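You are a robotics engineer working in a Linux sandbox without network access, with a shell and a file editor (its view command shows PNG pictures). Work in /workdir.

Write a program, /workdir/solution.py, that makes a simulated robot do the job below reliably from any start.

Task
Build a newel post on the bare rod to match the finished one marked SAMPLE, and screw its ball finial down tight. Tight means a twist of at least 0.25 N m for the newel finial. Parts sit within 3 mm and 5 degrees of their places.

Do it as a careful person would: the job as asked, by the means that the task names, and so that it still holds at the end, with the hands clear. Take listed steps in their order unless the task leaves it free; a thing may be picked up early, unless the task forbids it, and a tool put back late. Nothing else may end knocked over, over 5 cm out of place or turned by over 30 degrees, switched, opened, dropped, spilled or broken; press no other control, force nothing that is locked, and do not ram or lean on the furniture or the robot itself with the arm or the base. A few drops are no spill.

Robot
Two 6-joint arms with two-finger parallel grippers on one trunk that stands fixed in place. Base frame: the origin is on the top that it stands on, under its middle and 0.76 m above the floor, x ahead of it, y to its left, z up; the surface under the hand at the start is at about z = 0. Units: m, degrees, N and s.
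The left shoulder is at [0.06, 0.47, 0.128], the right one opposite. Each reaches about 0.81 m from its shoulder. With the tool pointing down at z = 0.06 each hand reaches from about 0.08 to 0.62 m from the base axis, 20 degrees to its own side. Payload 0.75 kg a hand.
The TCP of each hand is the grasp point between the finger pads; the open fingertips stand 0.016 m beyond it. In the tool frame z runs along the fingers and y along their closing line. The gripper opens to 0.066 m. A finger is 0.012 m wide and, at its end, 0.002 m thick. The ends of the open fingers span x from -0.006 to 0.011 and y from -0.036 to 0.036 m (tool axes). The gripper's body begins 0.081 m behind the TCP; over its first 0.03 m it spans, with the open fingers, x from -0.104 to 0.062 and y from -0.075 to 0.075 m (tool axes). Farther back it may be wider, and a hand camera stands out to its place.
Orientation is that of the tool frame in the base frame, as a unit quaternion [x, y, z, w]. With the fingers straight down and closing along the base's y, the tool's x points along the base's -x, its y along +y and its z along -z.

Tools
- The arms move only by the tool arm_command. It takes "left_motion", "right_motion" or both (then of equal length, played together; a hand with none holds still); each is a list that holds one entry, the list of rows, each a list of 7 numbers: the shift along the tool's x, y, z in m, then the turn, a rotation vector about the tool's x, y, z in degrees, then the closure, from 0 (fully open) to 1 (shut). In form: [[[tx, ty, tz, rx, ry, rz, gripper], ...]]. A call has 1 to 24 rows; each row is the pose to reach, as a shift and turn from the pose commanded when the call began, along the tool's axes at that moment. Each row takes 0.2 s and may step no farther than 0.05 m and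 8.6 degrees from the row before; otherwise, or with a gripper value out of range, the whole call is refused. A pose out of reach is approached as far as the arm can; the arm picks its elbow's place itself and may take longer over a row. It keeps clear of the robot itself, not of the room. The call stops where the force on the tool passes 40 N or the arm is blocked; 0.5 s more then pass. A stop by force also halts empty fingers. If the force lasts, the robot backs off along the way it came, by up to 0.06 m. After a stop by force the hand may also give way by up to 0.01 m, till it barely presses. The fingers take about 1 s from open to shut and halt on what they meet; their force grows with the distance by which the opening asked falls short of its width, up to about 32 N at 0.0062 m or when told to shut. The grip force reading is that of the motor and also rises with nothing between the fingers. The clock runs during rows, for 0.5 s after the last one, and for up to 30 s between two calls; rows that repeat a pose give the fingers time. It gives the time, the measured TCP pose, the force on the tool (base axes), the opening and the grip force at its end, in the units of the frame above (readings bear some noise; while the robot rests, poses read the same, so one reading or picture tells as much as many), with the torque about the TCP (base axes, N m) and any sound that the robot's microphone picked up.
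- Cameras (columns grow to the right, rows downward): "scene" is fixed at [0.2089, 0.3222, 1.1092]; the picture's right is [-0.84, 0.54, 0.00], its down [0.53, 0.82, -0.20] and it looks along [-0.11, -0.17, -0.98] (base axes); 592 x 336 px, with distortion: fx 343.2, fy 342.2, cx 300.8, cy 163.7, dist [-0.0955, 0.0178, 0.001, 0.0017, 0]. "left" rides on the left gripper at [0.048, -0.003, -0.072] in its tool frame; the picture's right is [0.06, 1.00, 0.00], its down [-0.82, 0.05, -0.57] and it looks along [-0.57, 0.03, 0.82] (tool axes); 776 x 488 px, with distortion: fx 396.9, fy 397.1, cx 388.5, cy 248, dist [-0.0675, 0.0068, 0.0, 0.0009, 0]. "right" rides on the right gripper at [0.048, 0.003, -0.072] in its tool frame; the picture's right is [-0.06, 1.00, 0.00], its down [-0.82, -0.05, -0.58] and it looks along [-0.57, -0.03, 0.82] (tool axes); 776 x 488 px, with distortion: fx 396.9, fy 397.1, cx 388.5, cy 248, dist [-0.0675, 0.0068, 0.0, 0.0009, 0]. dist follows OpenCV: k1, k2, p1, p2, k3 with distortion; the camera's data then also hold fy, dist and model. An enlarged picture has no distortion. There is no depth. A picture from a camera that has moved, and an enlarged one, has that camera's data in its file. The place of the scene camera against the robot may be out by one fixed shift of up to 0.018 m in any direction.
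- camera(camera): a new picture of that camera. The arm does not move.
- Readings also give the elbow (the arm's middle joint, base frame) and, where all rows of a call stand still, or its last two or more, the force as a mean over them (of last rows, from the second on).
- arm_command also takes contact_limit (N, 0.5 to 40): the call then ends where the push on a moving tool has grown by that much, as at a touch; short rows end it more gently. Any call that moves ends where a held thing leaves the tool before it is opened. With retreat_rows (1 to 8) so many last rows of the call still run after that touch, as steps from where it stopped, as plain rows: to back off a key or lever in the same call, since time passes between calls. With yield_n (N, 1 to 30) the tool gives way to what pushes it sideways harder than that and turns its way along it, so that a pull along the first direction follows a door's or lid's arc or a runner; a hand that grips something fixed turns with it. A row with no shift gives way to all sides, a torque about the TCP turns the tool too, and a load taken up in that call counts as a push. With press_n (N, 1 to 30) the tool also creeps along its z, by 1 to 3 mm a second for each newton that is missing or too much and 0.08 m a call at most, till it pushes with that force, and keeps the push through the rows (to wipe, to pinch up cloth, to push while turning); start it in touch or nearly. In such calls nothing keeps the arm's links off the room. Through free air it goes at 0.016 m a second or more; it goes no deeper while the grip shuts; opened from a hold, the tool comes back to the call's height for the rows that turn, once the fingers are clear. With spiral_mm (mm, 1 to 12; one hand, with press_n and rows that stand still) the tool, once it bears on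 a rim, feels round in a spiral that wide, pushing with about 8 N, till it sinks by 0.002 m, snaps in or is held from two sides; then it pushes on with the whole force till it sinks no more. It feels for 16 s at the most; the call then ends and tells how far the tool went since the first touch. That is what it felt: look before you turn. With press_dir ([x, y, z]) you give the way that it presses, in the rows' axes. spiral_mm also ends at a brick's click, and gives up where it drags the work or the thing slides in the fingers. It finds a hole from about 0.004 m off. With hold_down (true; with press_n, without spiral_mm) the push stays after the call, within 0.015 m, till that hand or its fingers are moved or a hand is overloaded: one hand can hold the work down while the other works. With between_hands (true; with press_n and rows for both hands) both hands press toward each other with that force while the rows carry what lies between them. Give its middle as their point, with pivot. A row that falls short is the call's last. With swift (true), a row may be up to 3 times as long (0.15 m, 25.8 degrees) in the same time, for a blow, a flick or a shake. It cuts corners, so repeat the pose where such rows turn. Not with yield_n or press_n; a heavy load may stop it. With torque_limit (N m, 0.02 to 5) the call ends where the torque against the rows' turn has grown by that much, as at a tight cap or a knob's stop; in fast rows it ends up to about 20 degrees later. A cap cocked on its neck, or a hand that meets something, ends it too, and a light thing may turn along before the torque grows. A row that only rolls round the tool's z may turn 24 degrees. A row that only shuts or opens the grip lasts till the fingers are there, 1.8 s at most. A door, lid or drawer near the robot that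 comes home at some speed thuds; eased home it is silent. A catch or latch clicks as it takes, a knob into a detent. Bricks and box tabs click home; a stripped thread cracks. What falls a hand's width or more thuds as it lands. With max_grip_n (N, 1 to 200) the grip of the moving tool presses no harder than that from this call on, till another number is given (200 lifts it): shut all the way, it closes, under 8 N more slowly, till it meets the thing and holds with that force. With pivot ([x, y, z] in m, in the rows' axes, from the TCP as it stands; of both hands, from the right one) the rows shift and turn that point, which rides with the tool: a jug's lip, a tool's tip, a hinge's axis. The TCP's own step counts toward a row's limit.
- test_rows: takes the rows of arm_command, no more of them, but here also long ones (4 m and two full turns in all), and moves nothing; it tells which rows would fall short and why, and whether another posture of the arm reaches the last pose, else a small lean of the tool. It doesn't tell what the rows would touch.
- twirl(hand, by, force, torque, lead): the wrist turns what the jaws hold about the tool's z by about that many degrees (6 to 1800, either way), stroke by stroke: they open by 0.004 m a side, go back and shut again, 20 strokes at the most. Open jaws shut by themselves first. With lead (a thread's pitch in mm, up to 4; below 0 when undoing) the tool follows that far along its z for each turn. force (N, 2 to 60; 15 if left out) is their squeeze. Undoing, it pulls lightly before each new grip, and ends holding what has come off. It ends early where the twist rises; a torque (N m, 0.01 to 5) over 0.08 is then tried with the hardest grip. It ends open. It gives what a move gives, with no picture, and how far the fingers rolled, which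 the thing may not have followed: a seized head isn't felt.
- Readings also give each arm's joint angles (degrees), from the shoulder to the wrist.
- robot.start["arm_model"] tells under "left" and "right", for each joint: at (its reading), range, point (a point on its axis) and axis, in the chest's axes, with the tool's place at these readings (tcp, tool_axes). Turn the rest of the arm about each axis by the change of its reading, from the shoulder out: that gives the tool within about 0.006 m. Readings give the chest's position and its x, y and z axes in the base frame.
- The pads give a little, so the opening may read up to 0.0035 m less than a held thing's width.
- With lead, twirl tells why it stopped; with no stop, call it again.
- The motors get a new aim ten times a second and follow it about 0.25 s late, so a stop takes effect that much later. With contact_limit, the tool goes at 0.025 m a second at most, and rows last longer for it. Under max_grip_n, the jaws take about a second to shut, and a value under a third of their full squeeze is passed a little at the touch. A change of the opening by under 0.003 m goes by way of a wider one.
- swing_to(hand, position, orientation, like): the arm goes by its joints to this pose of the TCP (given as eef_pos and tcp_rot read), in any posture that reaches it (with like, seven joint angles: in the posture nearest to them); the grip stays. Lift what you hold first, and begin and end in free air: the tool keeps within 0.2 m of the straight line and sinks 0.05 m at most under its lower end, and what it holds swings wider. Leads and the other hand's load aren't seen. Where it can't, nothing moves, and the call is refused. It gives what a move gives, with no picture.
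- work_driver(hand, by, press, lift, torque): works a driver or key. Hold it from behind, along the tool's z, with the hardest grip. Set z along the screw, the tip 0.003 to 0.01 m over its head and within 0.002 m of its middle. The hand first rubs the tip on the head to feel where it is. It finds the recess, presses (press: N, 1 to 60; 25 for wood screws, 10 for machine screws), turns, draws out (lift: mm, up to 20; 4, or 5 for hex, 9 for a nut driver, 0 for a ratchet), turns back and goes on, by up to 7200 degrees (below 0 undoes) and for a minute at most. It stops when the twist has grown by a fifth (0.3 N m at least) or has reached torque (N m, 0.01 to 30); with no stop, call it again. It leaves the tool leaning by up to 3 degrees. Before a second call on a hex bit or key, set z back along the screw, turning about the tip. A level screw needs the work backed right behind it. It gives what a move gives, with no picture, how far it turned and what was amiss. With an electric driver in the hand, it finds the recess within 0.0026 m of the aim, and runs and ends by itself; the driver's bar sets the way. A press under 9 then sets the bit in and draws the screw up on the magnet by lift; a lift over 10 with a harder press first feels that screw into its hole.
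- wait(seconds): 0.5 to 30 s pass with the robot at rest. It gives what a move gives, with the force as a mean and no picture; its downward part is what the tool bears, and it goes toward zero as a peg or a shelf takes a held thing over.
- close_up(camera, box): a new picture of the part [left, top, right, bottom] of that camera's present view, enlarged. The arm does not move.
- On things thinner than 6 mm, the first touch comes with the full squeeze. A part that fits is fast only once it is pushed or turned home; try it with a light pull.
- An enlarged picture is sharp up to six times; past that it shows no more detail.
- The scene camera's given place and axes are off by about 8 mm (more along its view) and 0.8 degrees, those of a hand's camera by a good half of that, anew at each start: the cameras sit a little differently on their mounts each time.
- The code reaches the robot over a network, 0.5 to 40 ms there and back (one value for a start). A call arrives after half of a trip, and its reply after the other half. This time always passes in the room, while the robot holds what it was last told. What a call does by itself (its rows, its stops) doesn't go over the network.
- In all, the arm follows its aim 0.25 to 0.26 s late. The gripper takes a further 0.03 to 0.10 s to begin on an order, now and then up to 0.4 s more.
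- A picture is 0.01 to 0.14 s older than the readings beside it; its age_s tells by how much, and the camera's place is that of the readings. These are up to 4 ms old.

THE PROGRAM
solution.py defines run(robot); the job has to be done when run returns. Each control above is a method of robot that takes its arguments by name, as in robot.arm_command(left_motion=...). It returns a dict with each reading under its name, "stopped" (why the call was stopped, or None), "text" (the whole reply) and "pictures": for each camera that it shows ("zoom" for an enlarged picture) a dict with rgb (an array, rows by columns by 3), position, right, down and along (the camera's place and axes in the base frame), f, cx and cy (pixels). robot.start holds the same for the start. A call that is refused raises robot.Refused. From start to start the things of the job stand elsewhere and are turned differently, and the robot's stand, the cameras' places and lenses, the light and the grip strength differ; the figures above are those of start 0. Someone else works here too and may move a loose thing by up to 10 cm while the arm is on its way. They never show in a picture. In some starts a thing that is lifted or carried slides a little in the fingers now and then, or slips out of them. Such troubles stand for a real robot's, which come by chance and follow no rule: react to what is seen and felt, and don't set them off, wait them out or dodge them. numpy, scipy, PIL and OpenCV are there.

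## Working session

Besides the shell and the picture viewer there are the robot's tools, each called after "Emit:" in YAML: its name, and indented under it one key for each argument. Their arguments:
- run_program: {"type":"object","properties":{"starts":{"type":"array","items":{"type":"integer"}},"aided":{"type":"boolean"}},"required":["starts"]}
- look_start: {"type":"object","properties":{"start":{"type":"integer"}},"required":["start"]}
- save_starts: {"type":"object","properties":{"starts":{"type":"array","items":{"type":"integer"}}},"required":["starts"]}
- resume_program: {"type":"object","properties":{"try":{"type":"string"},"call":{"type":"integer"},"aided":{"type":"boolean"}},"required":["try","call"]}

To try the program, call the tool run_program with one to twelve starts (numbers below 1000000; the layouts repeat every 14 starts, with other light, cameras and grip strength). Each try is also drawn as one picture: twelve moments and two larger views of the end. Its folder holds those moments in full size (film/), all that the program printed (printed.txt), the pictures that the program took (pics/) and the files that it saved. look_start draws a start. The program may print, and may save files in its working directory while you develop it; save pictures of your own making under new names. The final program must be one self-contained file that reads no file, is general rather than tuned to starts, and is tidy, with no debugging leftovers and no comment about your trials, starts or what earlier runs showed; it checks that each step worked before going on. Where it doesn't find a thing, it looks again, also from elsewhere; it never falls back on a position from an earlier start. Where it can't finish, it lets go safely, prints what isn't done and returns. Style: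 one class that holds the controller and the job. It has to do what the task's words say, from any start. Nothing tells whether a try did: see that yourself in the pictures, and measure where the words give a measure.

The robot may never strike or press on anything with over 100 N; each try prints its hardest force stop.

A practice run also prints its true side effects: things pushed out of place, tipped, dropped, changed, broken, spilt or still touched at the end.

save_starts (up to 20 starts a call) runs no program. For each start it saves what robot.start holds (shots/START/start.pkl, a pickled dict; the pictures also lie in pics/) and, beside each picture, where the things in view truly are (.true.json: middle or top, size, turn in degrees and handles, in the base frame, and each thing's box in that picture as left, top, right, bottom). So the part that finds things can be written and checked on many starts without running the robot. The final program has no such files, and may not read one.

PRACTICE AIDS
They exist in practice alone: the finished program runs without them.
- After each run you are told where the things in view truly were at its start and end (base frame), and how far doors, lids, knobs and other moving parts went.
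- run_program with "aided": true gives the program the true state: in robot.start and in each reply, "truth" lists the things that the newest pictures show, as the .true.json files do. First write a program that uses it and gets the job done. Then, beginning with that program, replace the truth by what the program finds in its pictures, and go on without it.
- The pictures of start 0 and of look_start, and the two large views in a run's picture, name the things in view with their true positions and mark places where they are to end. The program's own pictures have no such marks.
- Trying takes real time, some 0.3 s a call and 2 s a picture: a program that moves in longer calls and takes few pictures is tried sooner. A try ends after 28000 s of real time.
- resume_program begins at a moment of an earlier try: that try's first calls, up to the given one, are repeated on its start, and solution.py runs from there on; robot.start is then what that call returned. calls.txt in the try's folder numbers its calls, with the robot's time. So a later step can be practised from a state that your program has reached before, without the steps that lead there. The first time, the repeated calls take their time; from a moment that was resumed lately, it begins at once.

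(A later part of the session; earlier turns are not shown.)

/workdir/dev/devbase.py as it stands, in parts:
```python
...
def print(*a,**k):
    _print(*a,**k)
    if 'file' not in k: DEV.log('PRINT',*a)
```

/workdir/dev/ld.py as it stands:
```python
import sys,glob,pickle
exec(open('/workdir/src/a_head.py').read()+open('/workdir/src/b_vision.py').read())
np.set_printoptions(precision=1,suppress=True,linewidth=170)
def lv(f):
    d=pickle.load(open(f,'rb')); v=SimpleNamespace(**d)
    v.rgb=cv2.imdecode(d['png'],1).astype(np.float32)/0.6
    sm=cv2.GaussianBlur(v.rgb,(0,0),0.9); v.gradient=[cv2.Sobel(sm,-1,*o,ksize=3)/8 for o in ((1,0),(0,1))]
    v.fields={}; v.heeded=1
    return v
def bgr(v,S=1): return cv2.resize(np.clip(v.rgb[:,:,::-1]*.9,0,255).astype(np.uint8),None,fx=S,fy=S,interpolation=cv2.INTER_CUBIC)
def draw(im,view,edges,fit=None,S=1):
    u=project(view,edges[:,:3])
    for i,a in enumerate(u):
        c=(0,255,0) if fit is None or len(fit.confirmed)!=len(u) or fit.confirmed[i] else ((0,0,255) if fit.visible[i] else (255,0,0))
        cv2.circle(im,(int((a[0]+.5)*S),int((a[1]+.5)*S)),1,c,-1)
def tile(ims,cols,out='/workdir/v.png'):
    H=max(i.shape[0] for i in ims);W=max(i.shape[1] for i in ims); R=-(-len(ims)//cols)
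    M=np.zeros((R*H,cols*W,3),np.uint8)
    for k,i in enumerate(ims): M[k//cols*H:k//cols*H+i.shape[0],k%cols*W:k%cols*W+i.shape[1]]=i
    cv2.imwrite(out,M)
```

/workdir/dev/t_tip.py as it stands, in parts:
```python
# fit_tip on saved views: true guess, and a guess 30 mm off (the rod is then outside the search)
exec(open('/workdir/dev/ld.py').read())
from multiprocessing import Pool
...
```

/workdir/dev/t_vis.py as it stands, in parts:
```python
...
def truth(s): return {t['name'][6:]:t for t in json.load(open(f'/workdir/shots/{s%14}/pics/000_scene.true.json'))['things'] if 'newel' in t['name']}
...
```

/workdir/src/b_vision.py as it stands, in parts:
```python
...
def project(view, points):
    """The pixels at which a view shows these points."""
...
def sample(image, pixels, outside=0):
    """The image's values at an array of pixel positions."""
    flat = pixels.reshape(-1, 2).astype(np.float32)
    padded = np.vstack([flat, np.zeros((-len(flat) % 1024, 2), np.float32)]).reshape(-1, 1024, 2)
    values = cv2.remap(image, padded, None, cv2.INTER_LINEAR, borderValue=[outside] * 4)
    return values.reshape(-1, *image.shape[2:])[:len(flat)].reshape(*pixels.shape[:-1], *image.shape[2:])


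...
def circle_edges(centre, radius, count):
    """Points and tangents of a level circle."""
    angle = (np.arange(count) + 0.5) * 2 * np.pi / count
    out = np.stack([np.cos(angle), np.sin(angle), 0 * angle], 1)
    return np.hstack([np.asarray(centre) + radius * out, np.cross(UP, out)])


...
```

Emit:
run_program:
  starts: [401,402,403,404,405,406,407,408,409,410,411,412]

```text
start 401: the program ran to its end; ended at 690 s after 467 calls; force stops 0; side effects: none; picture: runs/037_start401/film.png
truly, at the start (base frame, m): newel foot plate middle [0.158, -0.03, 0.118], turned -100.0 degrees; newel foot cover middle [0.1, 0.122, 0.026], turned -90.0 degrees; newel tube middle [0.169, 0.283, 0.043], turned -90.0 degrees; newel collar middle [0.039, 0.282, 0.023], turned -90.0 degrees; newel urn middle [0.17, 0.198, 0.045], turned -90.0 degrees; newel bead middle [0.088, 0.217, 0.038], turned -90.0 degrees; newel neck ring middle [0.025, 0.162, 0.023], turned -90.0 degrees; newel finial middle [0.18, 0.113, 0.045], turned -90.0 degrees; gear wheel middle [0.512, -0.521, 0.04], turned -90.0 degrees; cement flake middle [0.394, -0.38, 0.002], turned 29.0 degrees; cement flake middle [0.458, -0.39, 0.002], turned 71.0 degrees; cement flake middle [0.448, -0.354, 0.002], turned 48.0 degrees; cement flake middle [0.482, -0.376, 0.002], turned -57.0 degrees; wire end middle [0.461, -0.314, 0.001], turned -47.0 degrees; cement flake middle [0.426, -0.3, 0.002], turned 13.0 degrees; rusty plate middle [0.296, -0.332, 0.002], turned -90.0 degrees
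truly, at the end (base frame, m): 
truly, parts that move: pliers handle turns from 0 (shut) to 32 (open) degrees: 0 at the start, 0 to 0 on the way, 0 at the end
The post is built, and its finial is screwed down with 0.42 N m.

start 402: the program ran to its end; ended at 726 s after 479 calls; force stops 0; side effects: none; picture: runs/037_start402/film.png
truly, at the start (base frame, m): newel foot plate middle [0.145, -0.024, 0.118], turned -98.0 degrees; newel foot cover middle [0.093, 0.134, 0.026], turned -86.0 degrees; newel tube middle [0.153, 0.298, 0.043], turned -86.0 degrees; newel collar middle [0.024, 0.29, 0.023], turned -86.0 degrees; newel urn middle [0.159, 0.214, 0.045], turned -86.0 degrees; newel bead middle [0.076, 0.228, 0.038], turned -86.0 degrees; newel neck ring middle [0.016, 0.169, 0.023], turned -86.0 degrees; newel finial middle [0.174, 0.129, 0.045], turned -86.0 degrees; gear wheel middle [0.512, -0.521, 0.04], turned -90.0 degrees; cement flake middle [0.394, -0.38, 0.002], turned 29.0 degrees; cement flake middle [0.458, -0.39, 0.002], turned 71.0 degrees; cement flake middle [0.448, -0.354, 0.002], turned 48.0 degrees; cement flake middle [0.482, -0.376, 0.002], turned -57.0 degrees; clamp nut middle [0.34, 0.317, 0.03], turned -6.0 degrees; gate clamp middle [0.374, 0.335, 0.026], turned -6.0 degrees; wire end middle [0.461, -0.314, 0.001], turned -47.0 degrees
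truly, at the end (base frame, m): newel foot plate middle [0.199, -0.032, 0.118], turned -98.0 degrees; newel foot cover middle [0.2, -0.032, 0.021], turned 144.0 degrees; newel tube middle [0.2, -0.032, 0.059], turned -87.0 degrees; newel collar middle [0.199, -0.032, 0.095], turned 118.0 degrees; newel urn middle [0.2, -0.032, 0.133], turned -106.0 degrees; newel bead middle [0.2, -0.032, 0.186], turned -76.0 degrees; newel neck ring middle [0.2, -0.032, 0.217], turned -87.0 degrees; newel finial middle [0.199, -0.032, 0.255], turned -127.0 degrees; ball finial middle [0.317, 0.55, 0.034], turned 151.0 degrees; ball finial middle [0.229, 0.521, 0.031], turned 37.0 degrees; pipe elbow middle [0.391, 0.58, 0.022], turned -106.0 degrees; gear wheel middle [0.512, -0.521, 0.04], turned -90.0 degrees; gate clamp middle [0.374, 0.335, 0.026], turned -6.0 degrees; cement flake middle [0.394, -0.38, 0.002], turned 29.0 degrees; round blank middle [0.363, 0.614, 0.019], turned -92.0 degrees; ribbed ball middle [0.29, 0.641, 0.035], turned 110.0 degrees
truly, parts that move: pliers handle turns from 0 (shut) to 32 (open) degrees: 0 at the start, 0 to 0 on the way, 0 at the end
The post is built, and its finial is screwed down with 0.46 N m.

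start 403: the program ran to its end; ended at 745 s after 505 calls; force stops 0; side effects: none; picture: runs/037_start403/film.png
truly, at the start (base frame, m): newel foot plate middle [0.143, -0.031, 0.118], turned -89.0 degrees; newel foot cover middle [0.094, 0.112, 0.026], turned -90.0 degrees; newel tube middle [0.165, 0.271, 0.043], turned -90.0 degrees; newel collar middle [0.035, 0.272, 0.023], turned -90.0 degrees; newel urn middle [0.165, 0.186, 0.045], turned -90.0 degrees; newel bead middle [0.083, 0.207, 0.038], turned -90.0 degrees; newel neck ring middle [0.019, 0.152, 0.023], turned -90.0 degrees; newel finial middle [0.174, 0.101, 0.045], turned -90.0 degrees; gear wheel middle [0.512, -0.521, 0.04], turned -90.0 degrees; cement flake middle [0.394, -0.38, 0.002], turned 29.0 degrees; cement flake middle [0.458, -0.39, 0.002], turned 71.0 degrees; cement flake middle [0.448, -0.354, 0.002], turned 48.0 degrees; cement flake middle [0.482, -0.376, 0.002], turned -57.0 degrees; cement flake middle [0.487, -0.335, 0.002], turned 35.0 degrees; wire end middle [0.461, -0.314, 0.001], turned -47.0 degrees; cement flake middle [0.426, -0.3, 0.002], turned 13.0 degrees
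truly, at the end (base frame, m): 
Setback: the bead isn't where it was.
Setback: the bead slipped out of the fingers.
The post is built, and its finial is screwed down with 0.48 N m.

start 404: the program ran to its end; ended at 730 s after 506 calls; force stops 0; side effects: none; picture: runs/037_start404/film.png
truly, at the start (base frame, m): newel foot plate middle [0.136, -0.019, 0.118], turned -93.0 degrees; newel foot cover middle [0.087, 0.124, 0.026], turned -88.0 degrees; newel tube middle [0.152, 0.286, 0.043], turned -88.0 degrees; newel collar middle [0.022, 0.282, 0.023], turned -88.0 degrees; newel urn middle [0.155, 0.201, 0.045], turned -88.0 degrees; newel bead middle [0.072, 0.219, 0.038], turned -88.0 degrees; newel neck ring middle [0.011, 0.162, 0.023], turned -88.0 degrees; newel finial middle [0.167, 0.116, 0.045], turned -88.0 degrees; gear wheel middle [0.512, -0.521, 0.04], turned -90.0 degrees; cement flake middle [0.394, -0.38, 0.002], turned 29.0 degrees; cement flake middle [0.458, -0.39, 0.002], turned 71.0 degrees; cement flake middle [0.448, -0.354, 0.002], turned 48.0 degrees; cement flake middle [0.482, -0.376, 0.002], turned -57.0 degrees; wire end middle [0.461, -0.314, 0.001], turned -47.0 degrees; cement flake middle [0.426, -0.3, 0.002], turned 13.0 degrees; rusty plate middle [0.296, -0.332, 0.002], turned -90.0 degrees
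truly, at the end (base frame, m): 
Setback: the top of the post isn't where it was.
The post is built, and its finial is screwed down with 0.50 N m.

start 405: the program ran to its end; ended at 668 s after 463 calls; force stops 0; side effects: none; picture: runs/037_start405/film.png
truly, at the start (base frame, m): newel foot plate middle [0.147, -0.018, 0.118], turned -86.0 degrees; newel foot cover middle [0.078, 0.131, 0.026], turned -89.0 degrees; newel tube middle [0.145, 0.292, 0.043], turned -89.0 degrees; newel collar middle [0.015, 0.29, 0.023], turned -89.0 degrees; newel urn middle [0.147, 0.207, 0.045], turned -89.0 degrees; newel bead middle [0.065, 0.225, 0.038], turned -89.0 degrees; newel neck ring middle [0.003, 0.169, 0.023], turned -89.0 degrees; newel finial middle [0.159, 0.122, 0.045], turned -89.0 degrees; gear wheel middle [0.512, -0.521, 0.04], turned -90.0 degrees; cement flake middle [0.394, -0.38, 0.002], turned 29.0 degrees; cement flake middle [0.458, -0.39, 0.002], turned 71.0 degrees; cement flake middle [0.448, -0.354, 0.002], turned 48.0 degrees; cement flake middle [0.482, -0.376, 0.002], turned -57.0 degrees; cement flake middle [0.487, -0.335, 0.002], turned 35.0 degrees; wire end middle [0.461, -0.314, 0.001], turned -47.0 degrees; cement flake middle [0.426, -0.3, 0.002], turned 13.0 degrees
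truly, at the end (base frame, m): 
The post is built, and its finial is screwed down with 0.38 N m.

start 406: the program ran to its end; ended at 867 s after 602 calls; force stops 0; side effects: none; picture: runs/037_start406/film.png
truly, at the start (base frame, m): newel foot plate middle [0.146, -0.022, 0.118], turned -89.0 degrees; newel foot cover middle [0.087, 0.12, 0.026], turned -90.0 degrees; newel tube middle [0.156, 0.28, 0.043], turned -90.0 degrees; newel collar middle [0.026, 0.279, 0.023], turned -90.0 degrees; newel urn middle [0.157, 0.195, 0.045], turned -90.0 degrees; newel bead middle [0.074, 0.214, 0.038], turned -90.0 degrees; newel neck ring middle [0.012, 0.159, 0.023], turned -90.0 degrees; newel finial middle [0.167, 0.11, 0.045], turned -90.0 degrees; gear wheel middle [0.512, -0.521, 0.04], turned -90.0 degrees; cement flake middle [0.394, -0.38, 0.002], turned 29.0 degrees; cement flake middle [0.458, -0.39, 0.002], turned 71.0 degrees; cement flake middle [0.448, -0.354, 0.002], turned 48.0 degrees; cement flake middle [0.482, -0.376, 0.002], turned -57.0 degrees; wire end middle [0.461, -0.314, 0.001], turned -47.0 degrees; cement flake middle [0.426, -0.3, 0.002], turned 13.0 degrees; rusty plate middle [0.296, -0.332, 0.002], turned -90.0 degrees
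truly, at the end (base frame, m): 
The post is built, and its finial is screwed down with 0.42 N m.

start 407: the program ran to its end; ended at 680 s after 461 calls; force stops 0; side effects: none; picture: runs/037_start407/film.png
truly, at the start (base frame, m): newel foot plate middle [0.139, -0.016, 0.118], turned -84.0 degrees; newel foot cover middle [0.09, 0.125, 0.026], turned -90.0 degrees; newel tube middle [0.16, 0.285, 0.043], turned -90.0 degrees; newel collar middle [0.03, 0.285, 0.023], turned -90.0 degrees; newel urn middle [0.16, 0.2, 0.045], turned -90.0 degrees; newel bead middle [0.078, 0.22, 0.038], turned -90.0 degrees; newel neck ring middle [0.015, 0.165, 0.023], turned -90.0 degrees; newel finial middle [0.17, 0.115, 0.045], turned -90.0 degrees; gear wheel middle [0.512, -0.521, 0.04], turned -90.0 degrees; cement flake middle [0.394, -0.38, 0.002], turned 29.0 degrees; cement flake middle [0.458, -0.39, 0.002], turned 71.0 degrees; cement flake middle [0.448, -0.354, 0.002], turned 48.0 degrees; cement flake middle [0.487, -0.335, 0.002], turned 35.0 degrees; clamp nut middle [0.34, 0.317, 0.03], turned -6.0 degrees; gate clamp middle [0.374, 0.335, 0.026], turned -6.0 degrees; wire end middle [0.461, -0.314, 0.001], turned -47.0 degrees
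truly, at the end (base frame, m): newel foot plate middle [0.139, -0.017, 0.118], turned -85.0 degrees; newel foot cover middle [0.139, -0.017, 0.021], turned 150.0 degrees; newel tube middle [0.139, -0.016, 0.059], turned -104.0 degrees; newel collar middle [0.139, -0.017, 0.095], turned 109.0 degrees; newel urn middle [0.139, -0.016, 0.133], turned -116.0 degrees; newel bead middle [0.139, -0.017, 0.186], turned -85.0 degrees; newel neck ring middle [0.139, -0.017, 0.217], turned -90.0 degrees; newel finial middle [0.139, -0.017, 0.255], turned -132.0 degrees; gate clamp middle [0.374, 0.335, 0.026], turned -6.0 degrees; gear wheel middle [0.512, -0.521, 0.04], turned -90.0 degrees; clamp nut middle [0.34, 0.317, 0.03], turned -6.0 degrees; cement flake middle [0.394, -0.38, 0.002], turned 29.0 degrees; cement flake middle [0.458, -0.39, 0.002], turned 71.0 degrees; clamp nut middle [0.383, 0.306, 0.016], turned 176.0 degrees; stone chip middle [0.304, 0.342, 0.004], turned -27.0 degrees; cement flake middle [0.448, -0.354, 0.002], turned 48.0 degrees
truly, parts that move: pliers handle turns from 0 (shut) to 32 (open) degrees: 0 at the start, 0 to 0 on the way, 0 at the end
The post is built, and its finial is screwed down with 0.45 N m.

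start 408: the program ran to its end; ended at 708 s after 478 calls; force stops 0; side effects: none; picture: runs/037_start408/film.png
truly, at the start (base frame, m): newel foot plate middle [0.133, -0.022, 0.118], turned -90.0 degrees; newel foot cover middle [0.081, 0.135, 0.026], turned -88.0 degrees; newel tube middle [0.147, 0.296, 0.043], turned -88.0 degrees; newel collar middle [0.017, 0.293, 0.023], turned -88.0 degrees; newel urn middle [0.149, 0.211, 0.045], turned -88.0 degrees; newel bead middle [0.067, 0.229, 0.038], turned -88.0 degrees; newel neck ring middle [0.005, 0.173, 0.023], turned -88.0 degrees; newel finial middle [0.161, 0.127, 0.045], turned -88.0 degrees; gear wheel middle [0.512, -0.521, 0.04], turned -90.0 degrees; cement flake middle [0.394, -0.38, 0.002], turned 29.0 degrees; cement flake middle [0.458, -0.39, 0.002], turned 71.0 degrees; cement flake middle [0.448, -0.354, 0.002], turned 48.0 degrees; cement flake middle [0.482, -0.376, 0.002], turned -57.0 degrees; wire end middle [0.461, -0.314, 0.001], turned -47.0 degrees; cement flake middle [0.426, -0.3, 0.002], turned 13.0 degrees; rusty plate middle [0.296, -0.332, 0.002], turned -90.0 degrees
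truly, at the end (base frame, m): 
Setback: the collar isn't where it was.
The post is built, and its finial is screwed down with 0.48 N m.

start 409: the program ran to its end; ended at 723 s after 486 calls; force stops 0; side effects: none; picture: runs/037_start409/film.png
truly, at the start (base frame, m): newel foot plate middle [0.139, -0.037, 0.118], turned -95.0 degrees; newel foot cover middle [0.09, 0.13, 0.026], turned -81.0 degrees; newel tube middle [0.133, 0.299, 0.043], turned -81.0 degrees; newel collar middle [0.005, 0.279, 0.023], turned -81.0 degrees; newel urn middle [0.147, 0.216, 0.045], turned -81.0 degrees; newel bead middle [0.063, 0.222, 0.038], turned -81.0 degrees; newel neck ring middle [0.01, 0.158, 0.023], turned -81.0 degrees; newel finial middle [0.171, 0.133, 0.045], turned -81.0 degrees; gear wheel middle [0.512, -0.521, 0.04], turned -90.0 degrees; cement flake middle [0.394, -0.38, 0.002], turned 29.0 degrees; cement flake middle [0.458, -0.39, 0.002], turned 71.0 degrees; cement flake middle [0.448, -0.354, 0.002], turned 48.0 degrees; wire end middle [0.461, -0.314, 0.001], turned -47.0 degrees; cement flake middle [0.426, -0.3, 0.002], turned 13.0 degrees; rusty plate middle [0.296, -0.332, 0.002], turned -90.0 degrees; wire offcut middle [0.568, -0.397, 0.016], turned -92.0 degrees
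truly, at the end (base frame, m): 
truly, parts that move: pliers handle turns from 0 (shut) to 32 (open) degrees: 0 at the start, 0 to 0 on the way, 0 at the end
Setback: the neck ring slipped out of the fingers.
The post is built, and its finial is screwed down with 0.60 N m.

start 410: the program ran to its end; ended at 678 s after 449 calls; force stops 0; side effects: none; picture: runs/037_start410/film.png
truly, at the start (base frame, m): newel foot plate middle [0.132, -0.032, 0.118], turned -88.0 degrees; newel foot cover middle [0.095, 0.136, 0.026], turned -83.0 degrees; newel tube middle [0.143, 0.303, 0.043], turned -83.0 degrees; newel collar middle [0.014, 0.286, 0.023], turned -83.0 degrees; newel urn middle [0.154, 0.219, 0.045], turned -83.0 degrees; newel bead middle [0.07, 0.228, 0.038], turned -83.0 degrees; newel neck ring middle [0.015, 0.166, 0.023], turned -83.0 degrees; newel finial middle [0.175, 0.136, 0.045], turned -83.0 degrees; gear wheel middle [0.512, -0.521, 0.04], turned -90.0 degrees; cement flake middle [0.394, -0.38, 0.002], turned 29.0 degrees; cement flake middle [0.458, -0.39, 0.002], turned 71.0 degrees; cement flake middle [0.448, -0.354, 0.002], turned 48.0 degrees; cement flake middle [0.482, -0.376, 0.002], turned -57.0 degrees; clamp nut middle [0.34, 0.317, 0.03], turned -6.0 degrees; gate clamp middle [0.374, 0.335, 0.026], turned -6.0 degrees; wire end middle [0.461, -0.314, 0.001], turned -47.0 degrees
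truly, at the end (base frame, m): 
truly, parts that move: pliers handle turns from 0 (shut) to 32 (open) degrees: 0 at the start, 0 to 0 on the way, 0 at the end
The post is built, and its finial is screwed down with 0.46 N m.

start 411: the program ran to its end; ended at 738 s after 506 calls; force stops 0; side effects: none; picture: runs/037_start411/film.png
truly, at the start (base frame, m): newel foot plate middle [0.156, -0.011, 0.118], turned -90.0 degrees; newel foot cover middle [0.09, 0.125, 0.026], turned -90.0 degrees; newel tube middle [0.16, 0.285, 0.043], turned -90.0 degrees; newel collar middle [0.03, 0.285, 0.023], turned -90.0 degrees; newel urn middle [0.16, 0.2, 0.045], turned -90.0 degrees; newel bead middle [0.078, 0.22, 0.038], turned -90.0 degrees; newel neck ring middle [0.015, 0.165, 0.023], turned -90.0 degrees; newel finial middle [0.17, 0.115, 0.045], turned -90.0 degrees; gear wheel middle [0.512, -0.521, 0.04], turned -90.0 degrees; cement flake middle [0.394, -0.38, 0.002], turned 29.0 degrees; cement flake middle [0.458, -0.39, 0.002], turned 71.0 degrees; cement flake middle [0.448, -0.354, 0.002], turned 48.0 degrees; cement flake middle [0.487, -0.335, 0.002], turned 35.0 degrees; wire end middle [0.461, -0.314, 0.001], turned -47.0 degrees; cement flake middle [0.426, -0.3, 0.002], turned 13.0 degrees; rusty plate middle [0.296, -0.332, 0.002], turned -90.0 degrees
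truly, at the end (base frame, m): 
Setback: the collar isn't where it was.
Setback: the urn slipped out of the fingers.
The post is built, and its finial is screwed down with 0.42 N m.

start 412: the program ran to its end; ended at 559 s after 307 calls; force stops 0; side effects: none; picture: runs/037_start412/film.png
truly, at the start (base frame, m): newel foot plate middle [0.148, -0.023, 0.118], turned -98.0 degrees; newel foot cover middle [0.079, 0.126, 0.026], turned -91.0 degrees; newel tube middle [0.151, 0.285, 0.043], turned -91.0 degrees; newel collar middle [0.021, 0.287, 0.023], turned -91.0 degrees; newel urn middle [0.15, 0.2, 0.045], turned -91.0 degrees; newel bead middle [0.069, 0.221, 0.038], turned -91.0 degrees; newel neck ring middle [0.005, 0.167, 0.023], turned -91.0 degrees; newel finial middle [0.159, 0.115, 0.045], turned -91.0 degrees; gear wheel middle [0.512, -0.521, 0.04], turned -90.0 degrees; cement flake middle [0.394, -0.38, 0.002], turned 29.0 degrees; cement flake middle [0.458, -0.39, 0.002], turned 71.0 degrees; cement flake middle [0.448, -0.354, 0.002], turned 48.0 degrees; cement flake middle [0.482, -0.376, 0.002], turned -57.0 degrees; clamp nut middle [0.34, 0.317, 0.03], turned -6.0 degrees; gate clamp middle [0.374, 0.335, 0.026], turned -6.0 degrees; wire end middle [0.461, -0.314, 0.001], turned -47.0 degrees
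truly, at the end (base frame, m): 
Setback: the left hand has no room to look from.
The tube isn't to be seen on the bench.
Setback: the tube isn't where it was.
The collar isn't to be seen on the bench.
The collar isn't to be seen on the bench.
The collar isn't to be seen on the bench.
Setback: the collar isn't where it was.
Setback: the left hand has no room to look from.
The collar isn't to be seen on the bench.
Setback: the left hand has no room to look from.
The collar isn't to be seen on the bench.
Giving up: the collar couldn't be put on the rod. Not done: collar, urn, bead, neck ring, finial.
```

View /workdir/runs/037_start412/film.png

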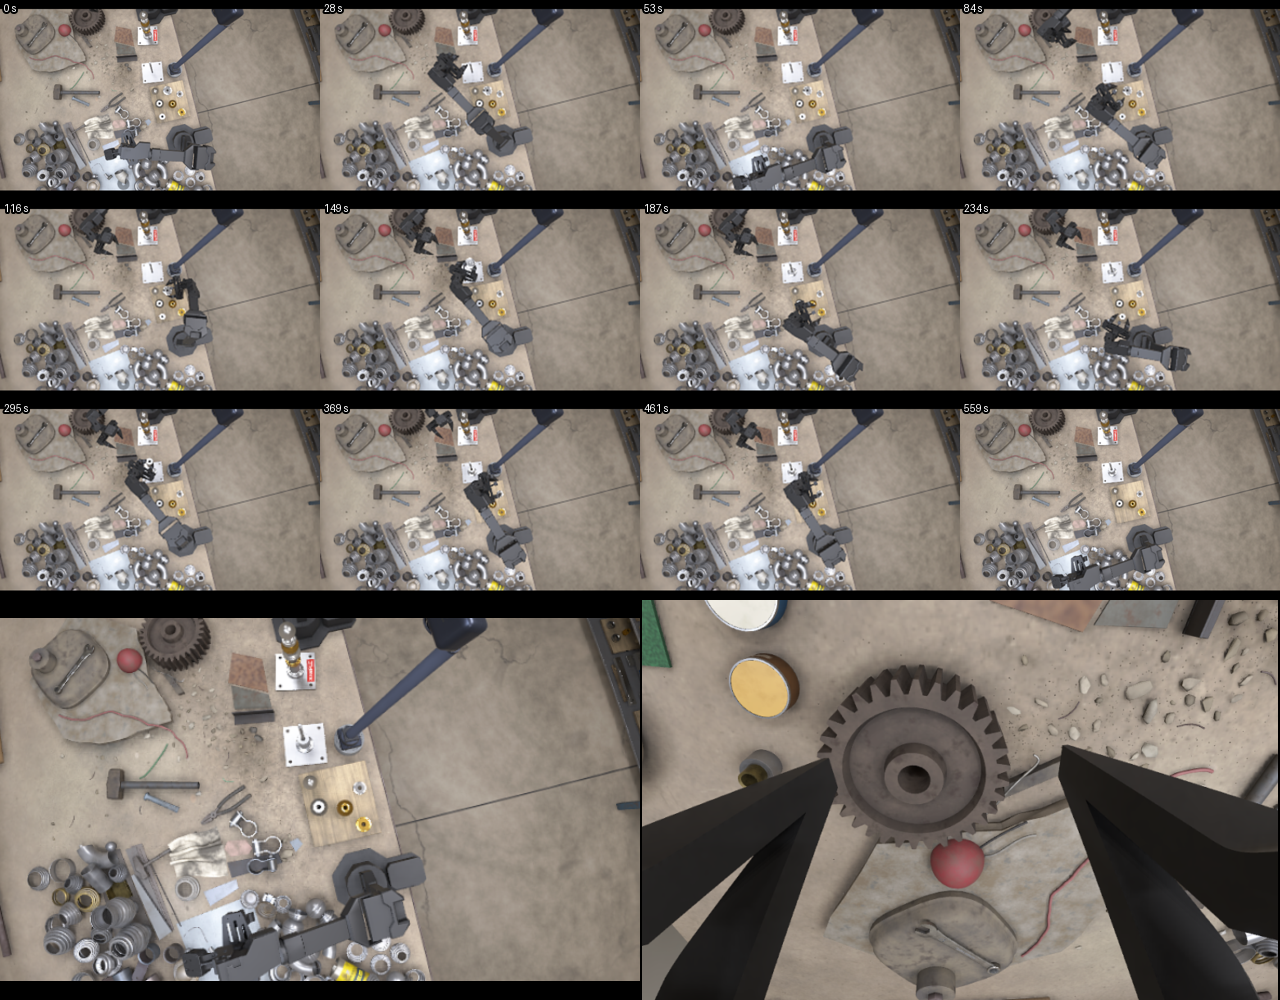

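```bash
cd /workdir && ls runs/037_start412 runs/037_start412/pics | head -150 | tr '\n' ' '; grep -n "camera\|close_up" runs/037_start412/calls.txt | cut -c1-60 | tr '\n' ';' | cut -c1-3000
```

```text
runs/037_start412: calls.txt film film.png pics printed.txt solution.py  runs/037_start412/pics: 000_left.json 000_left.png 000_right.json 000_right.png 000_scene.json 000_scene.png 005_left.json 005_left.png 008_right.json 008_right.png 012_left.json 012_left.png 015_left.json 015_left.png 021_right.json 021_right.png 023_right.json 023_right.png 026_right.json 026_right.png 032_left.json 032_left.png 036_right.json 036_right.png 039_left.json 039_left.png 041_left.json 041_left.png 044_left.json 044_left.png 046_left.json 046_left.png 049_right.json 049_right.png 050_zoom.json 050_zoom.png 052_left.json 052_left.png 058_left.json 058_left.png 060_left.json 060_left.png 062_left.json 062_left.png 065_left.json 065_left.png 069_left.json 069_left.png 075_right.json 075_right.png 077_left.json 077_left.png 078_zoom.json 078_zoom.png 080_left.json 080_left.png 081_zoom.json 081_zoom.png 088_left.json 088_left.png 089_zoom.json 089_zoom.png 108_right.json 108_right.png 109_zoom.json 109_zoom.png 111_left.json 111_left.png 114_left.json 114_left.png 116_left.json 116_left.png 119_left.json 119_left.png 121_left.json 121_left.png 124_left.json 124_left.png 126_right.json 126_right.png 127_zoom.json 127_zoom.png 129_right.json 129_right.png 130_zoom.json 130_zoom.png 133_right.json 133_right.png 134_zoom.json 134_zoom.png 136_left.json 136_left.png 138_left.json 138_left.png 141_left.json 141_left.png 143_right.json 143_right.png 144_zoom.json 144_zoom.png 146_left.json 146_left.png 150_left.json 150_left.png 152_left.json 152_left.png 156_left.json 156_left.png 159_left.json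 159_left.png 161_left.json 161_left.png 163_left.json 163_left.png 165_right.json 165_right.png 166_zoom.json 166_zoom.png 169_left.json 169_left.png 172_left.json 172_left.png 174_left.json 174_left.png 176_left.json 176_left.png 178_left.json 178_left.png 182_left.json 182_left.png 185_right.json 185_right.png 187_left.json 187_left.png 188_zoom.json 188_zoom.png 190_left.json 190_left.png 191_zoom.json 191_zoom.png 194_left.json 4:4 8.5 s camera;6:6 15.0 s camera;9:9 23.8 s camera;11:11 27.9 s camera;15:15 39.8 s camera;17:17 43.0 s camera;19:19 47.0 s camera;23:23 59.8 s camera;26:26 68.5 s camera;28:28 74.2 s camera;30:30 78.6 s camera;32:32 84.2 s camera;34:34 88.3 s camera;36:36 92.7 s camera;37:37 93.3 s close_up;39:39 96.3 s camera;43:43 108.6 s camera;45:45 111.7 s camera;47:47 113.6 s camera;49:49 115.7 s camera;53:53 119.2 s camera;57:57 132.4 s camera;59:59 134.3 s camera;60:60 134.8 s close_up;62:62 136.4 s camera;63:63 136.7 s close_up;69:69 142.4 s camera;70:70 142.6 s close_up;86:86 169.0 s camera;87:87 169.3 s close_up;89:89 172.0 s camera;91:91 176.9 s camera;93:93 181.4 s camera;95:95 186.8 s camera;97:97 191.6 s camera;99:99 197.0 s camera;101:101 201.1 s camera;102:102 201.3 s close_up;104:104 204.2 s camera;105:105 204.5 s close_up;107:107 208.0 s camera;108:108 208.3 s close_up;110:110 211.4 s camera;112:112 215.6 s camera;114:114 220.1 s camera;116:116 225.6 s camera;117:117 225.9 s close_up;119:119 230.3 s camera;122:122 235.3 s camera;124:124 238.5 s camera;128:128 244.6 s camera;130:130 248.4 s camera;132:132 252.8 s camera;134:134 257.3 s camera;136:136 261.1 s camera;137:137 261.4 s close_up;139:139 265.0 s camera;142:142 269.9 s camera;144:144 273.0 s camera;146:146 275.0 s camera;148:148 276.9 s camera;151:151 279.6 s camera;154:154 285.9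 s camera;156:156 287.0 s camera;157:157 287.3 s close_up;159:159 288.6 s camera;160:160 288.8 s close_up;163:163 292.2 s camera;164:164 292.5 s close_up;175:175 312.4 s camera;176:176 312.7 s close_up;178:178 315.6 s camera;180:180 319.0 s camera;182:182 323.4 s camera;184:184 327.9 s camera;186:186 333.2 s camera;188:188 338.1 s camera;190:190 343.4 s camera;192:192 346.6 s camera;193:193 346.9 s close_up;195:195 349.6 s camera;196:196 350.0 s close_up;198:198 353.5 s camera;199:199 353.8 s close_up;201:201 356.4 s camera;203:203 360.2 s camera;205:205 364.6 s camera;207:207 369.4 s camera;209:209 375.4 s camera;211:211 380.2 s camera;213:213 385.8 s camera;215:215 389.9 s camera;216:216 390.2 s close_up;218:218 393.1 s camera;219:219 393.4 s close_up;221:221 396.9 s camera;222:222 397.2 s close_up;224:224 399.6 s camera;226:226 403.3 s camera;228:228 407.4 s camera;230:230 411.9 s camera;232:232 417.6 s camera;234:234 422.9 s camera;236:236 428.7 s camera;238:238 432.7 s camera;239:239 433.0 s close_up;241:241 435.9 s camera;242:242 436.2 s close_up;244:244 439.7 s camera;245:245 439.9 s close_up;247:247 442.6 s camera;249:249 446.4 s camera;251:251 450.7 s camera;253:253 455.2 s camera;255:255 461.3 s camera;256:256 461.6 s close_up;258:258 464.6 s camera;261:261 469.9 s camera;265:265 477.4 s camera;267:267 480.9 s camera;269:269 485.2 s camera;271:271 490.4 s camera;273:273 495.5 s camera;275:275 500.4 s camera;277:277 504.9 s camera;278:278 505.2 s close_up;280:280 508.1 s camera;281:281 508.4 s close_up;283:283 512.1 s camera;284:284 512.4 s close_up;286:286 515.4 s camera;288:288 519.0 s camera;290:2
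```

```bash
cd /workdir && ls runs/037_start412/pics/*left.png | xargs -n1 basename | cut -c1-3 | tr '\n' ' '; python3 - <<'E'
exec(open('/workdir/dev/ld.py').read())
d='/workdir/runs/037_start412/pics/'
ims=[]
for n in ('039','041','044','046','111','150'):
    im=cv2.imread(d+n+'_left.png'); cv2.putText(im,n,(5,25),0,.9,(0,0,255),2); ims.append(im)
tile(ims,2)
E
```

```text
000 005 012 015 032 039 041 044 046 052 058 060 062 065 069 077 080 088 111 114 116 119 121 124 136 138 141 146 150 152 156 159 161 163 169 172 174 176 178 182 187 190 194 211 213 215 218 220 222 224 236 238 240 243 245 247 249 261 263 265 268 270 272 274 286 288 290 292 298 301 305 307 309 312 314 316 327 330 332 334 336 338 
```

View /workdir/v.png

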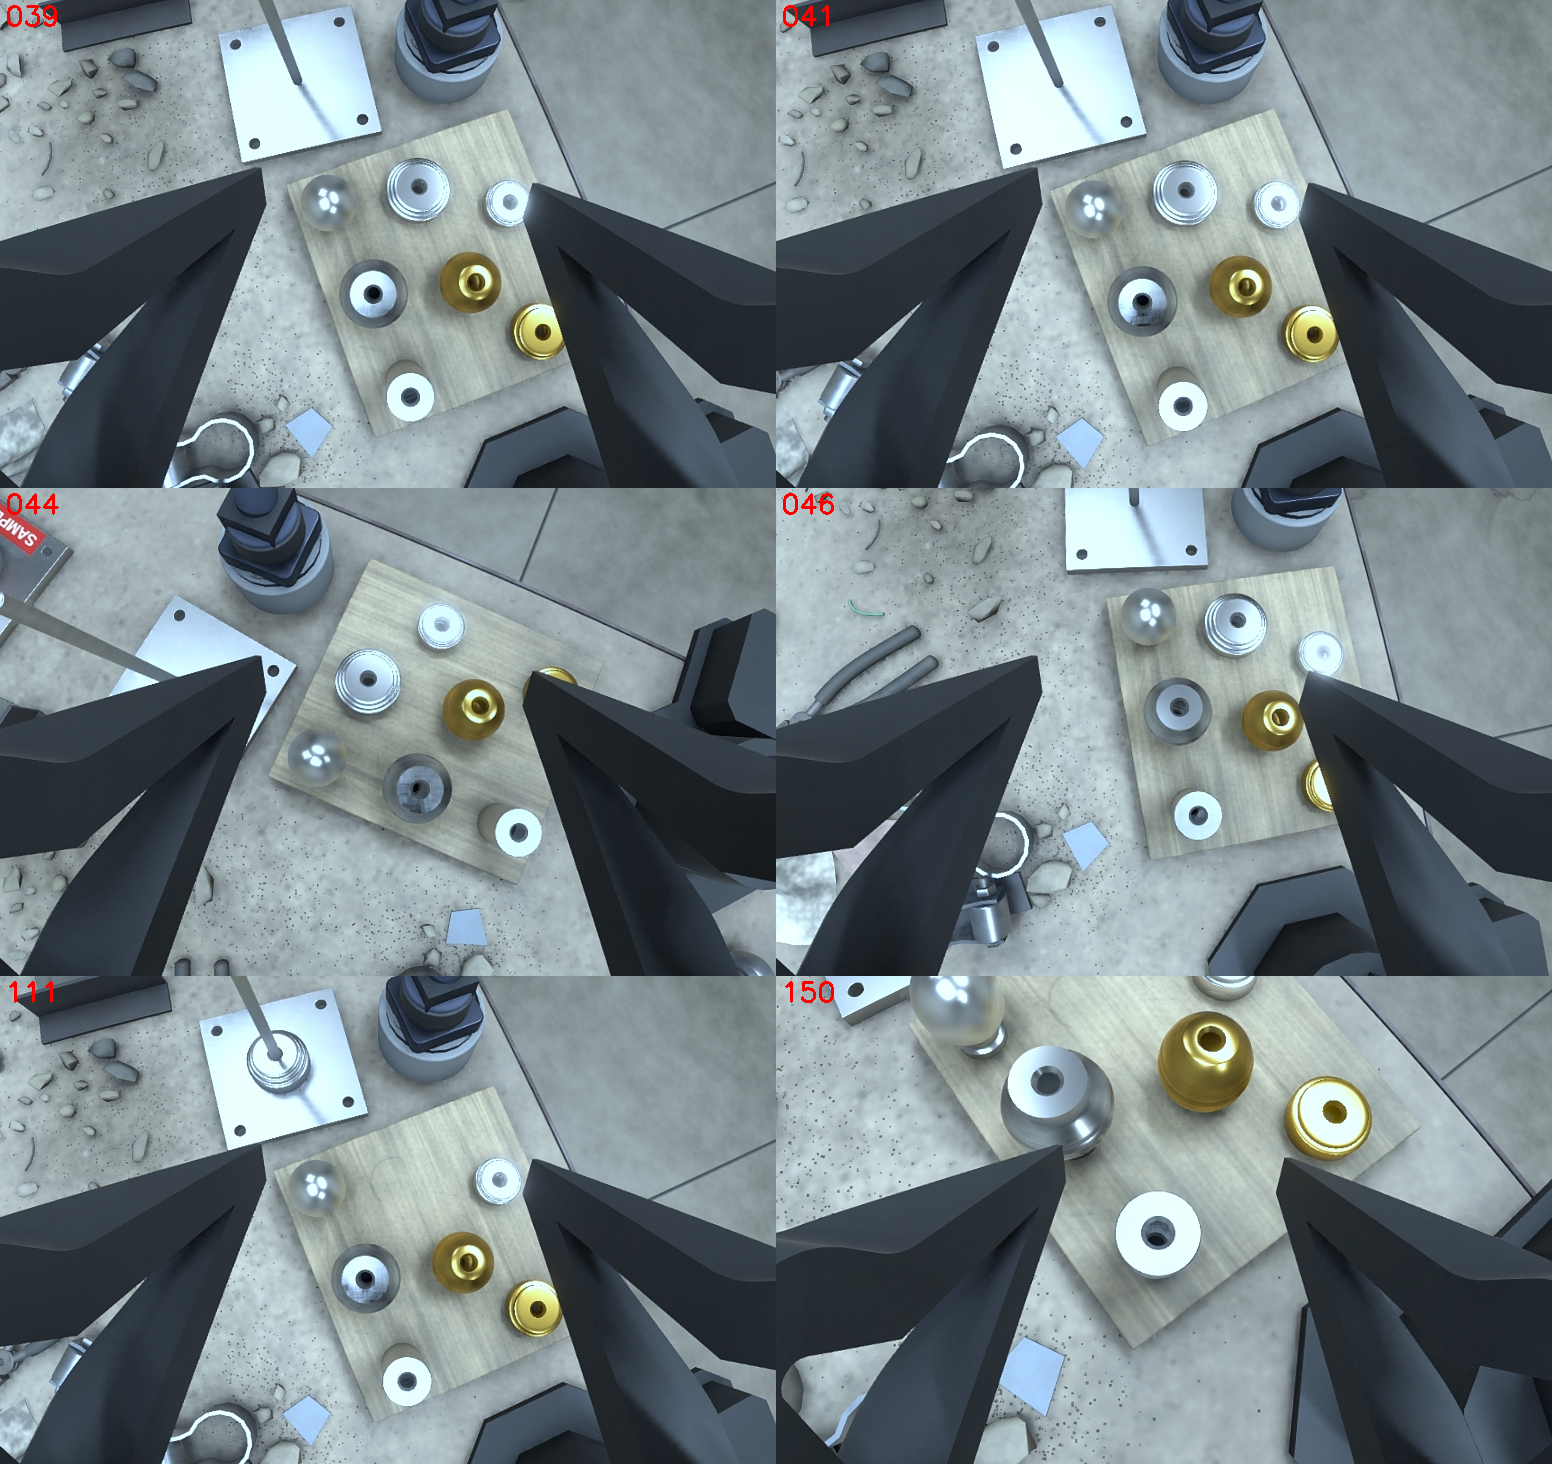

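```bash
cd /workdir && cat > /tmp/t4.py <<'E'
exec(open('/workdir/dev/ld.py').read())
import os,re
seen={}
for d in sorted(glob.glob('/workdir/runs/0*_start*/pics'))+sorted(glob.glob('/workdir/shots/*/pics')):
    s=int(re.findall(r'(\d+)/pics',d)[0])
    if s in seen or not os.path.exists(d+'/000_left.png'): continue
    row=[]
    for c in ('left','right'):
        im=cv2.imread(f'{d}/000_{c}.png')[:,:,::-1].astype(float)
        m=im.mean(2); ok=(m>np.percentile(m,50))&(im.max(2)<250)
        row+=[np.median(np.log(im[...,0]/im[...,2].clip(1))[ok]),np.median(np.log(im[...,1]/np.sqrt(im[...,0]*im[...,2]).clip(1))[ok]),np.percentile(im,70)]
    seen[s]=row
A=np.array(list(seen.values())); K=np.array(list(seen))
np.set_printoptions(precision=2)
print(len(A)); 
for j,n in enumerate(['L r/b','L g','L p70','R r/b','R g','R p70']):
    o=np.argsort(A[:,j]); print(n,np.percentile(A[:,j],[0,5,50,95,100]),'low',K[o[:5]],'high',K[o[-5:]])
print(np.array(seen[412]))
E
python3 /tmp/t4.py; ls shots | wc -l; grep -n "brassiness\|warmth\|steel_share\|red > " src/*.py
```

```text
107
L r/b [-0.15  0.05  0.19  0.32  0.39] low [412 207 218 237 225] high [402 204 301  23   7]
L g [-0.    0.    0.02  0.05  0.06] low [101   5 243 224 312] high [226   7 208 242 301]
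L p70 [102.  115.3 135.  171.  195. ] low [407   1 236  16 224] high [  5 412 410 244 213]
R r/b [0.05 0.16 0.28 0.39 0.56] low [214 237 239 412  10] high [402 204 406 202 409]
R g [-0.01  0.01  0.03  0.06  0.09] low [202 210   2 243 229] high [ 18 226  13 301 214]
R p70 [ 88.   93.3 116.  155.9 167. ] low [224 220 305 407 204] high [411   3 240 244 110]
[ -0.15   0.03 174.     0.14   0.01 158.  ]
14
src/b_vision.py:63:def brassiness(rgb):
src/b_vision.py:381:    mask = ((red > 2.2 * np.maximum(green, blue)) & (red > 70)).astype(np.uint8)
src/b_vision.py:388:def warmth(view):
src/b_vision.py:390:    if "warmth" not in view.fields:
src/b_vision.py:393:        view.fields["warmth"] = ratio - np.median(ratio[(view.blind == 0) & (smooth.mean(2) > 70)])
src/b_vision.py:394:    return view.fields["warmth"]
src/b_vision.py:397:def steel_share(view, part, position):
src/b_vision.py:399:    top = sample(warmth(view), project(view, circle_edges(position + part.height * UP, 0.0105, 24)[:, :3]))
src/b_vision.py:412:        length *= np.clip((steel_share(view, part, position) - 0.4) / 0.3, 0, 1)
src/b_vision.py:430:    brass = brassiness(sample(view.rgb, project(view, points))).mean(1).max()
src/b_vision.py:480:        brass = brassiness(sample(view.rgb, project(view, front))).mean()/tmp/t4.py:11: RuntimeWarning: divide by zero encountered in log
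  row+=[np.median(np.log(im[...,0]/im[...,2].clip(1))[ok]),np.median(np.log(im[...,1]/np.sqrt(im[...,0]*im[...,2]).clip(1))[ok]),np.percentile(im,70)]
```

```bash
cd /workdir && ls runs/036_start234 | grep view_0[0-3] | tr '\n' ' '; cat > /tmp/t5.py <<'E'
exec(open('/workdir/dev/ld.py').read())
import os,re
def cast(im,blind=None):
    im=cv2.GaussianBlur(im,(0,0),1.5)+1
    m=im.mean(2); ok=(m>np.percentile(m,50))&(im.max(2)<.97*im.max())
    return np.median(np.log(im[...,0]/im[...,2])[ok])
rows=[];seen=set()
for d in sorted(glob.glob('/workdir/runs/0[23]?_start*'))[::-1]:
    s=int(re.findall(r'start(\d+)',d)[0])
    sv=sorted(glob.glob(d+'/view_0*survey*.pkl')); cal=sorted(glob.glob(d+'/view_0*calibrate*.pkl'))
    if s in seen or not sv or not cal: continue
    seen.add(s)
    v=lv(sv[0]); cs=[lv(f) for f in cal]; cs=[c for c in cs if c.hand=='left']
    st=cv2.imread(d+'/pics/000_left.png')[:,:,::-1].astype(np.float32)
    if 'bead' not in v.truth or not cs: continue
    c=np.array(v.truth['bead']['centre'])+[.003,.003,0]
    def col(p,r):
        px=sample(v.rgb,project(v,circle_edges(p,r,40)[:,:3]))+1
        return np.median(np.log(px[:,0]/px[:,2]))
    fing=v.rgb[cv2.erode(v.blind,np.ones((25,25)))>0]+1
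    rows.append([s,cast(st),np.mean([cast(c.rgb) for c in cs]),cast(v.rgb),np.median(np.log(fing[:,0]/fing[:,2])),col(c*[1,1,0]+[0,0,.015],.042),col(c,.016)])
A=np.array(rows); np.set_printoptions(precision=2)
print(len(A)); print('mean',A[:,1:].mean(0),'sd',A[:,1:].std(0))
for j,n in ((1,'start'),(2,'cal'),(3,'own'),(4,'finger')):
    print(n,'board resid sd %.3f slope %.2f'%((A[:,5]-A[:,j]).std(),np.polyfit(A[:,j],A[:,5],1)[0]),'bead resid sd %.3f slope %.2f'%((A[:,6]-A[:,j]).std(),np.polyfit(A[:,j],A[:,6],1)[0]))
print(A[np.argsort(A[:,2])][[0,1,2,-3,-2,-1]])
for n in ('000','012','015','032','039','150'): print(n,round(cast(cv2.imread(f'/workdir/runs/037_start412/pics/{n}_left.png')[:,:,::-1].astype(np.float32)),2),end='; ')
E
python3 /tmp/t5.py
```

```text
view_004_find_posts.pkl view_006_find_posts.pkl view_009_calibrate.pkl view_011_calibrate.pkl view_015_calibrate.pkl view_017_calibrate.pkl view_019_calibrate.pkl view_023_calibrate.pkl view_026_read_sample.pkl view_028_.pkl view_030_survey-survey.pkl view_032_watch_post.pkl view_033_.pkl view_035_sight_tip.pkl view_039_pick-approach.pkl 72
mean [0.18 0.27 0.27 0.14 0.37 1.3 ] sd [0.08 0.07 0.07 0.08 0.07 0.11]
start board resid sd 0.050 slope 0.67 bead resid sd 0.091 slope 0.84
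cal board resid sd 0.006 slope 1.00 bead resid sd 0.073 slope 1.30
own board resid sd 0.007 slope 1.00 bead resid sd 0.074 slope 1.29
finger board resid sd 0.020 slope 0.82 bead resid sd 0.074 slope 1.04
[[218.    -0.06   0.08   0.08  -0.09   0.18   1.09]
 [207.    -0.07   0.1    0.09  -0.09   0.2    1.17]
 [234.     0.05   0.12   0.12  -0.05   0.22   1.1 ]
 [238.     0.27   0.38   0.38   0.26   0.48   1.44]
 [  7.     0.38   0.43   0.42   0.33   0.54   1.51]
 [224.     0.32   0.44   0.43   0.35   0.53   1.41]]
000 -0.15; 012 -0.11; 015 -0.11; 032 -0.11; 039 -0.11; 150 -0.1; 
```

```bash
cd /workdir; cat > /tmp/t6.py <<'E'
exec(open('/workdir/dev/ld.py').read())
import re
def tint(view):
    px=view.rgb[::4,::4].reshape(-1,3)+1; b=px.mean(1)
    lit=px[(b>np.median(b))&(px.max(1)<.97*px.max())]
    return np.median(lit/lit.mean(1,keepdims=True),axis=0)
R={'left':[],'right':[]};seen=set()
for d in sorted(glob.glob('/workdir/runs/03?_start*'))[::-1]:
    s=int(re.findall(r'start(\d+)',d)[0])
    vs=sorted(glob.glob(d+'/view_0[0-2]*.pkl'))
    if s in seen or len(vs)<8: continue
    seen.add(s); vs=[lv(f) for f in vs[:8]]
    for h in R:
        t=[tint(v) for v in vs if v.hand==h]
        R[h].append([t[0],np.mean(t[1:],0)])
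np.set_printoptions(precision=3)
for h,a in R.items():
    a=np.array(a); print(h,len(a),a[:,0].mean(0),a[:,1].mean(0),(a[:,0]-a[:,1]).std(0),a[:,0].std(0))
E
python3 /tmp/t6.py; grep -n "view.rgb\|\.rgb" src/*.py
```

```text
left 52 [1.116 1.019 0.865] [1.12  1.018 0.862] [0.001 0.001 0.002] [0.036 0.01  0.033]
src/b_vision.py:23:    now, before = (cv2.GaussianBlur(picture.rgb, (0, 0), 1.5) + 5 for picture in (view, backdrop))
src/b_vision.py:236:        view.fields[blur] = edge_field(view.rgb, blur) * (view.blind == 0)[..., None] * view.heeded
src/b_vision.py:340:    field = edge_field(sample(view.rgb, pixels), 1.2) * seen[..., None]
src/b_vision.py:380:    red, green, blue = np.moveaxis(sample(view.rgb, project(view, grid)), -1, 0)
src/b_vision.py:391:        smooth = cv2.GaussianBlur(view.rgb, (0, 0), 1.5) + 8
src/b_vision.py:420:    light = sample(view.rgb, project(view, rings)).mean(2)
src/b_vision.py:430:    brass = brassiness(sample(view.rgb, project(view, points))).mean(1).max()
src/b_vision.py:480:        brass = brassiness(sample(view.rgb, project(view, front))).mean()
src/c_ctrl.py:334:        darkest = np.minimum(np.max([view.rgb for view in views], axis=0), 110)
numpy/_core/fromnumeric.py:3860: RuntimeWarning: Mean of empty slice.
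  return _methods._mean(a, axis=axis, dtype=dtype,
numpy/_core/_methods.py:144: RuntimeWarning: invalid value encountered in scalar divide
  ret = ret.dtype.type(ret / rcount)
Traceback (most recent call last):
  File "/tmp/t6.py", line 18, in <module>
    a=np.array(a); print(h,len(a),a[:,0].mean(0),a[:,1].mean(0),(a[:,0]-a[:,1]).std(0),a[:,0].std(0))
ValueError: setting an array element with a sequence. The requested array has an inhomogeneous shape after 2 dimensions. The detected shape was (52, 2) + inhomogeneous part.
```

Emit:
save_starts:
  starts: [1000,1001,1002,1003,1004,1005,1006,1007,1008,1009,1010,1011,1012,1013,1014,1015,1016,1017,1018,1019]

```text
shots/1000: start.pkl, pics/000_scene.true.json, pics/000_right.true.json, pics/000_left.true.json
shots/1001: start.pkl, pics/000_scene.true.json, pics/000_right.true.json, pics/000_left.true.json
shots/1002: start.pkl, pics/000_scene.true.json, pics/000_right.true.json, pics/000_left.true.json
shots/1003: start.pkl, pics/000_scene.true.json, pics/000_right.true.json, pics/000_left.true.json
shots/1004: start.pkl, pics/000_scene.true.json, pics/000_right.true.json, pics/000_left.true.json
shots/1005: start.pkl, 
shots/1006: start.pkl, pics/000_scene.true.json, pics/000_right.true.json, pics/000_left.true.json
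shots/1007: start.pkl, pics/000_scene.true.json, pics/000_right.true.json, pics/000_left.true.json
shots/1008: start.pkl, pics/000_scene.true.json, pics/000_right.true.json, pics/000_left.true.json
shots/1009: start.pkl, pics/000_scene.true.json, pics/000_right.true.json, pics/000_left.true.json
shots/1010: start.pkl, 
shots/1011: start.pkl, pics/000_scene.true.json, pics/000_right.true.json, pics/000_left.true.json
shots/1012: start.pkl, pics/000_scene.true.json, pics/000_right.true.json, pics/000_left.true.json
shots/1013: start.pkl, pics/000_scene.true.json, pics/000_right.true.json, pics/000_left.true.json
shots/1014: start.pkl, pics/000_scene.true.json, pics/000_right.true.json, pics/000_left.true.json
shots/1015: start.pkl, pics/000_scene.true.json, pics/000_right.true.json, pics/000_left.true.json
shots/1016: start.pkl, pics/000_scene.true.json, pics/000_right.true.json, pics/000_left.true.json
shots/1017: start.pkl, pics/000_scene.true.json, pics/000_right.true.json, pics/000_left.true.json
shots/1018: start.pkl, pics/000_scene.true.json, pics/000_right.true.json, pics/000_left.true.json
shots/1019: start.pkl, pics/000_scene.true.json, pics/000_right.true.json, pics/000_left.true.json
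```

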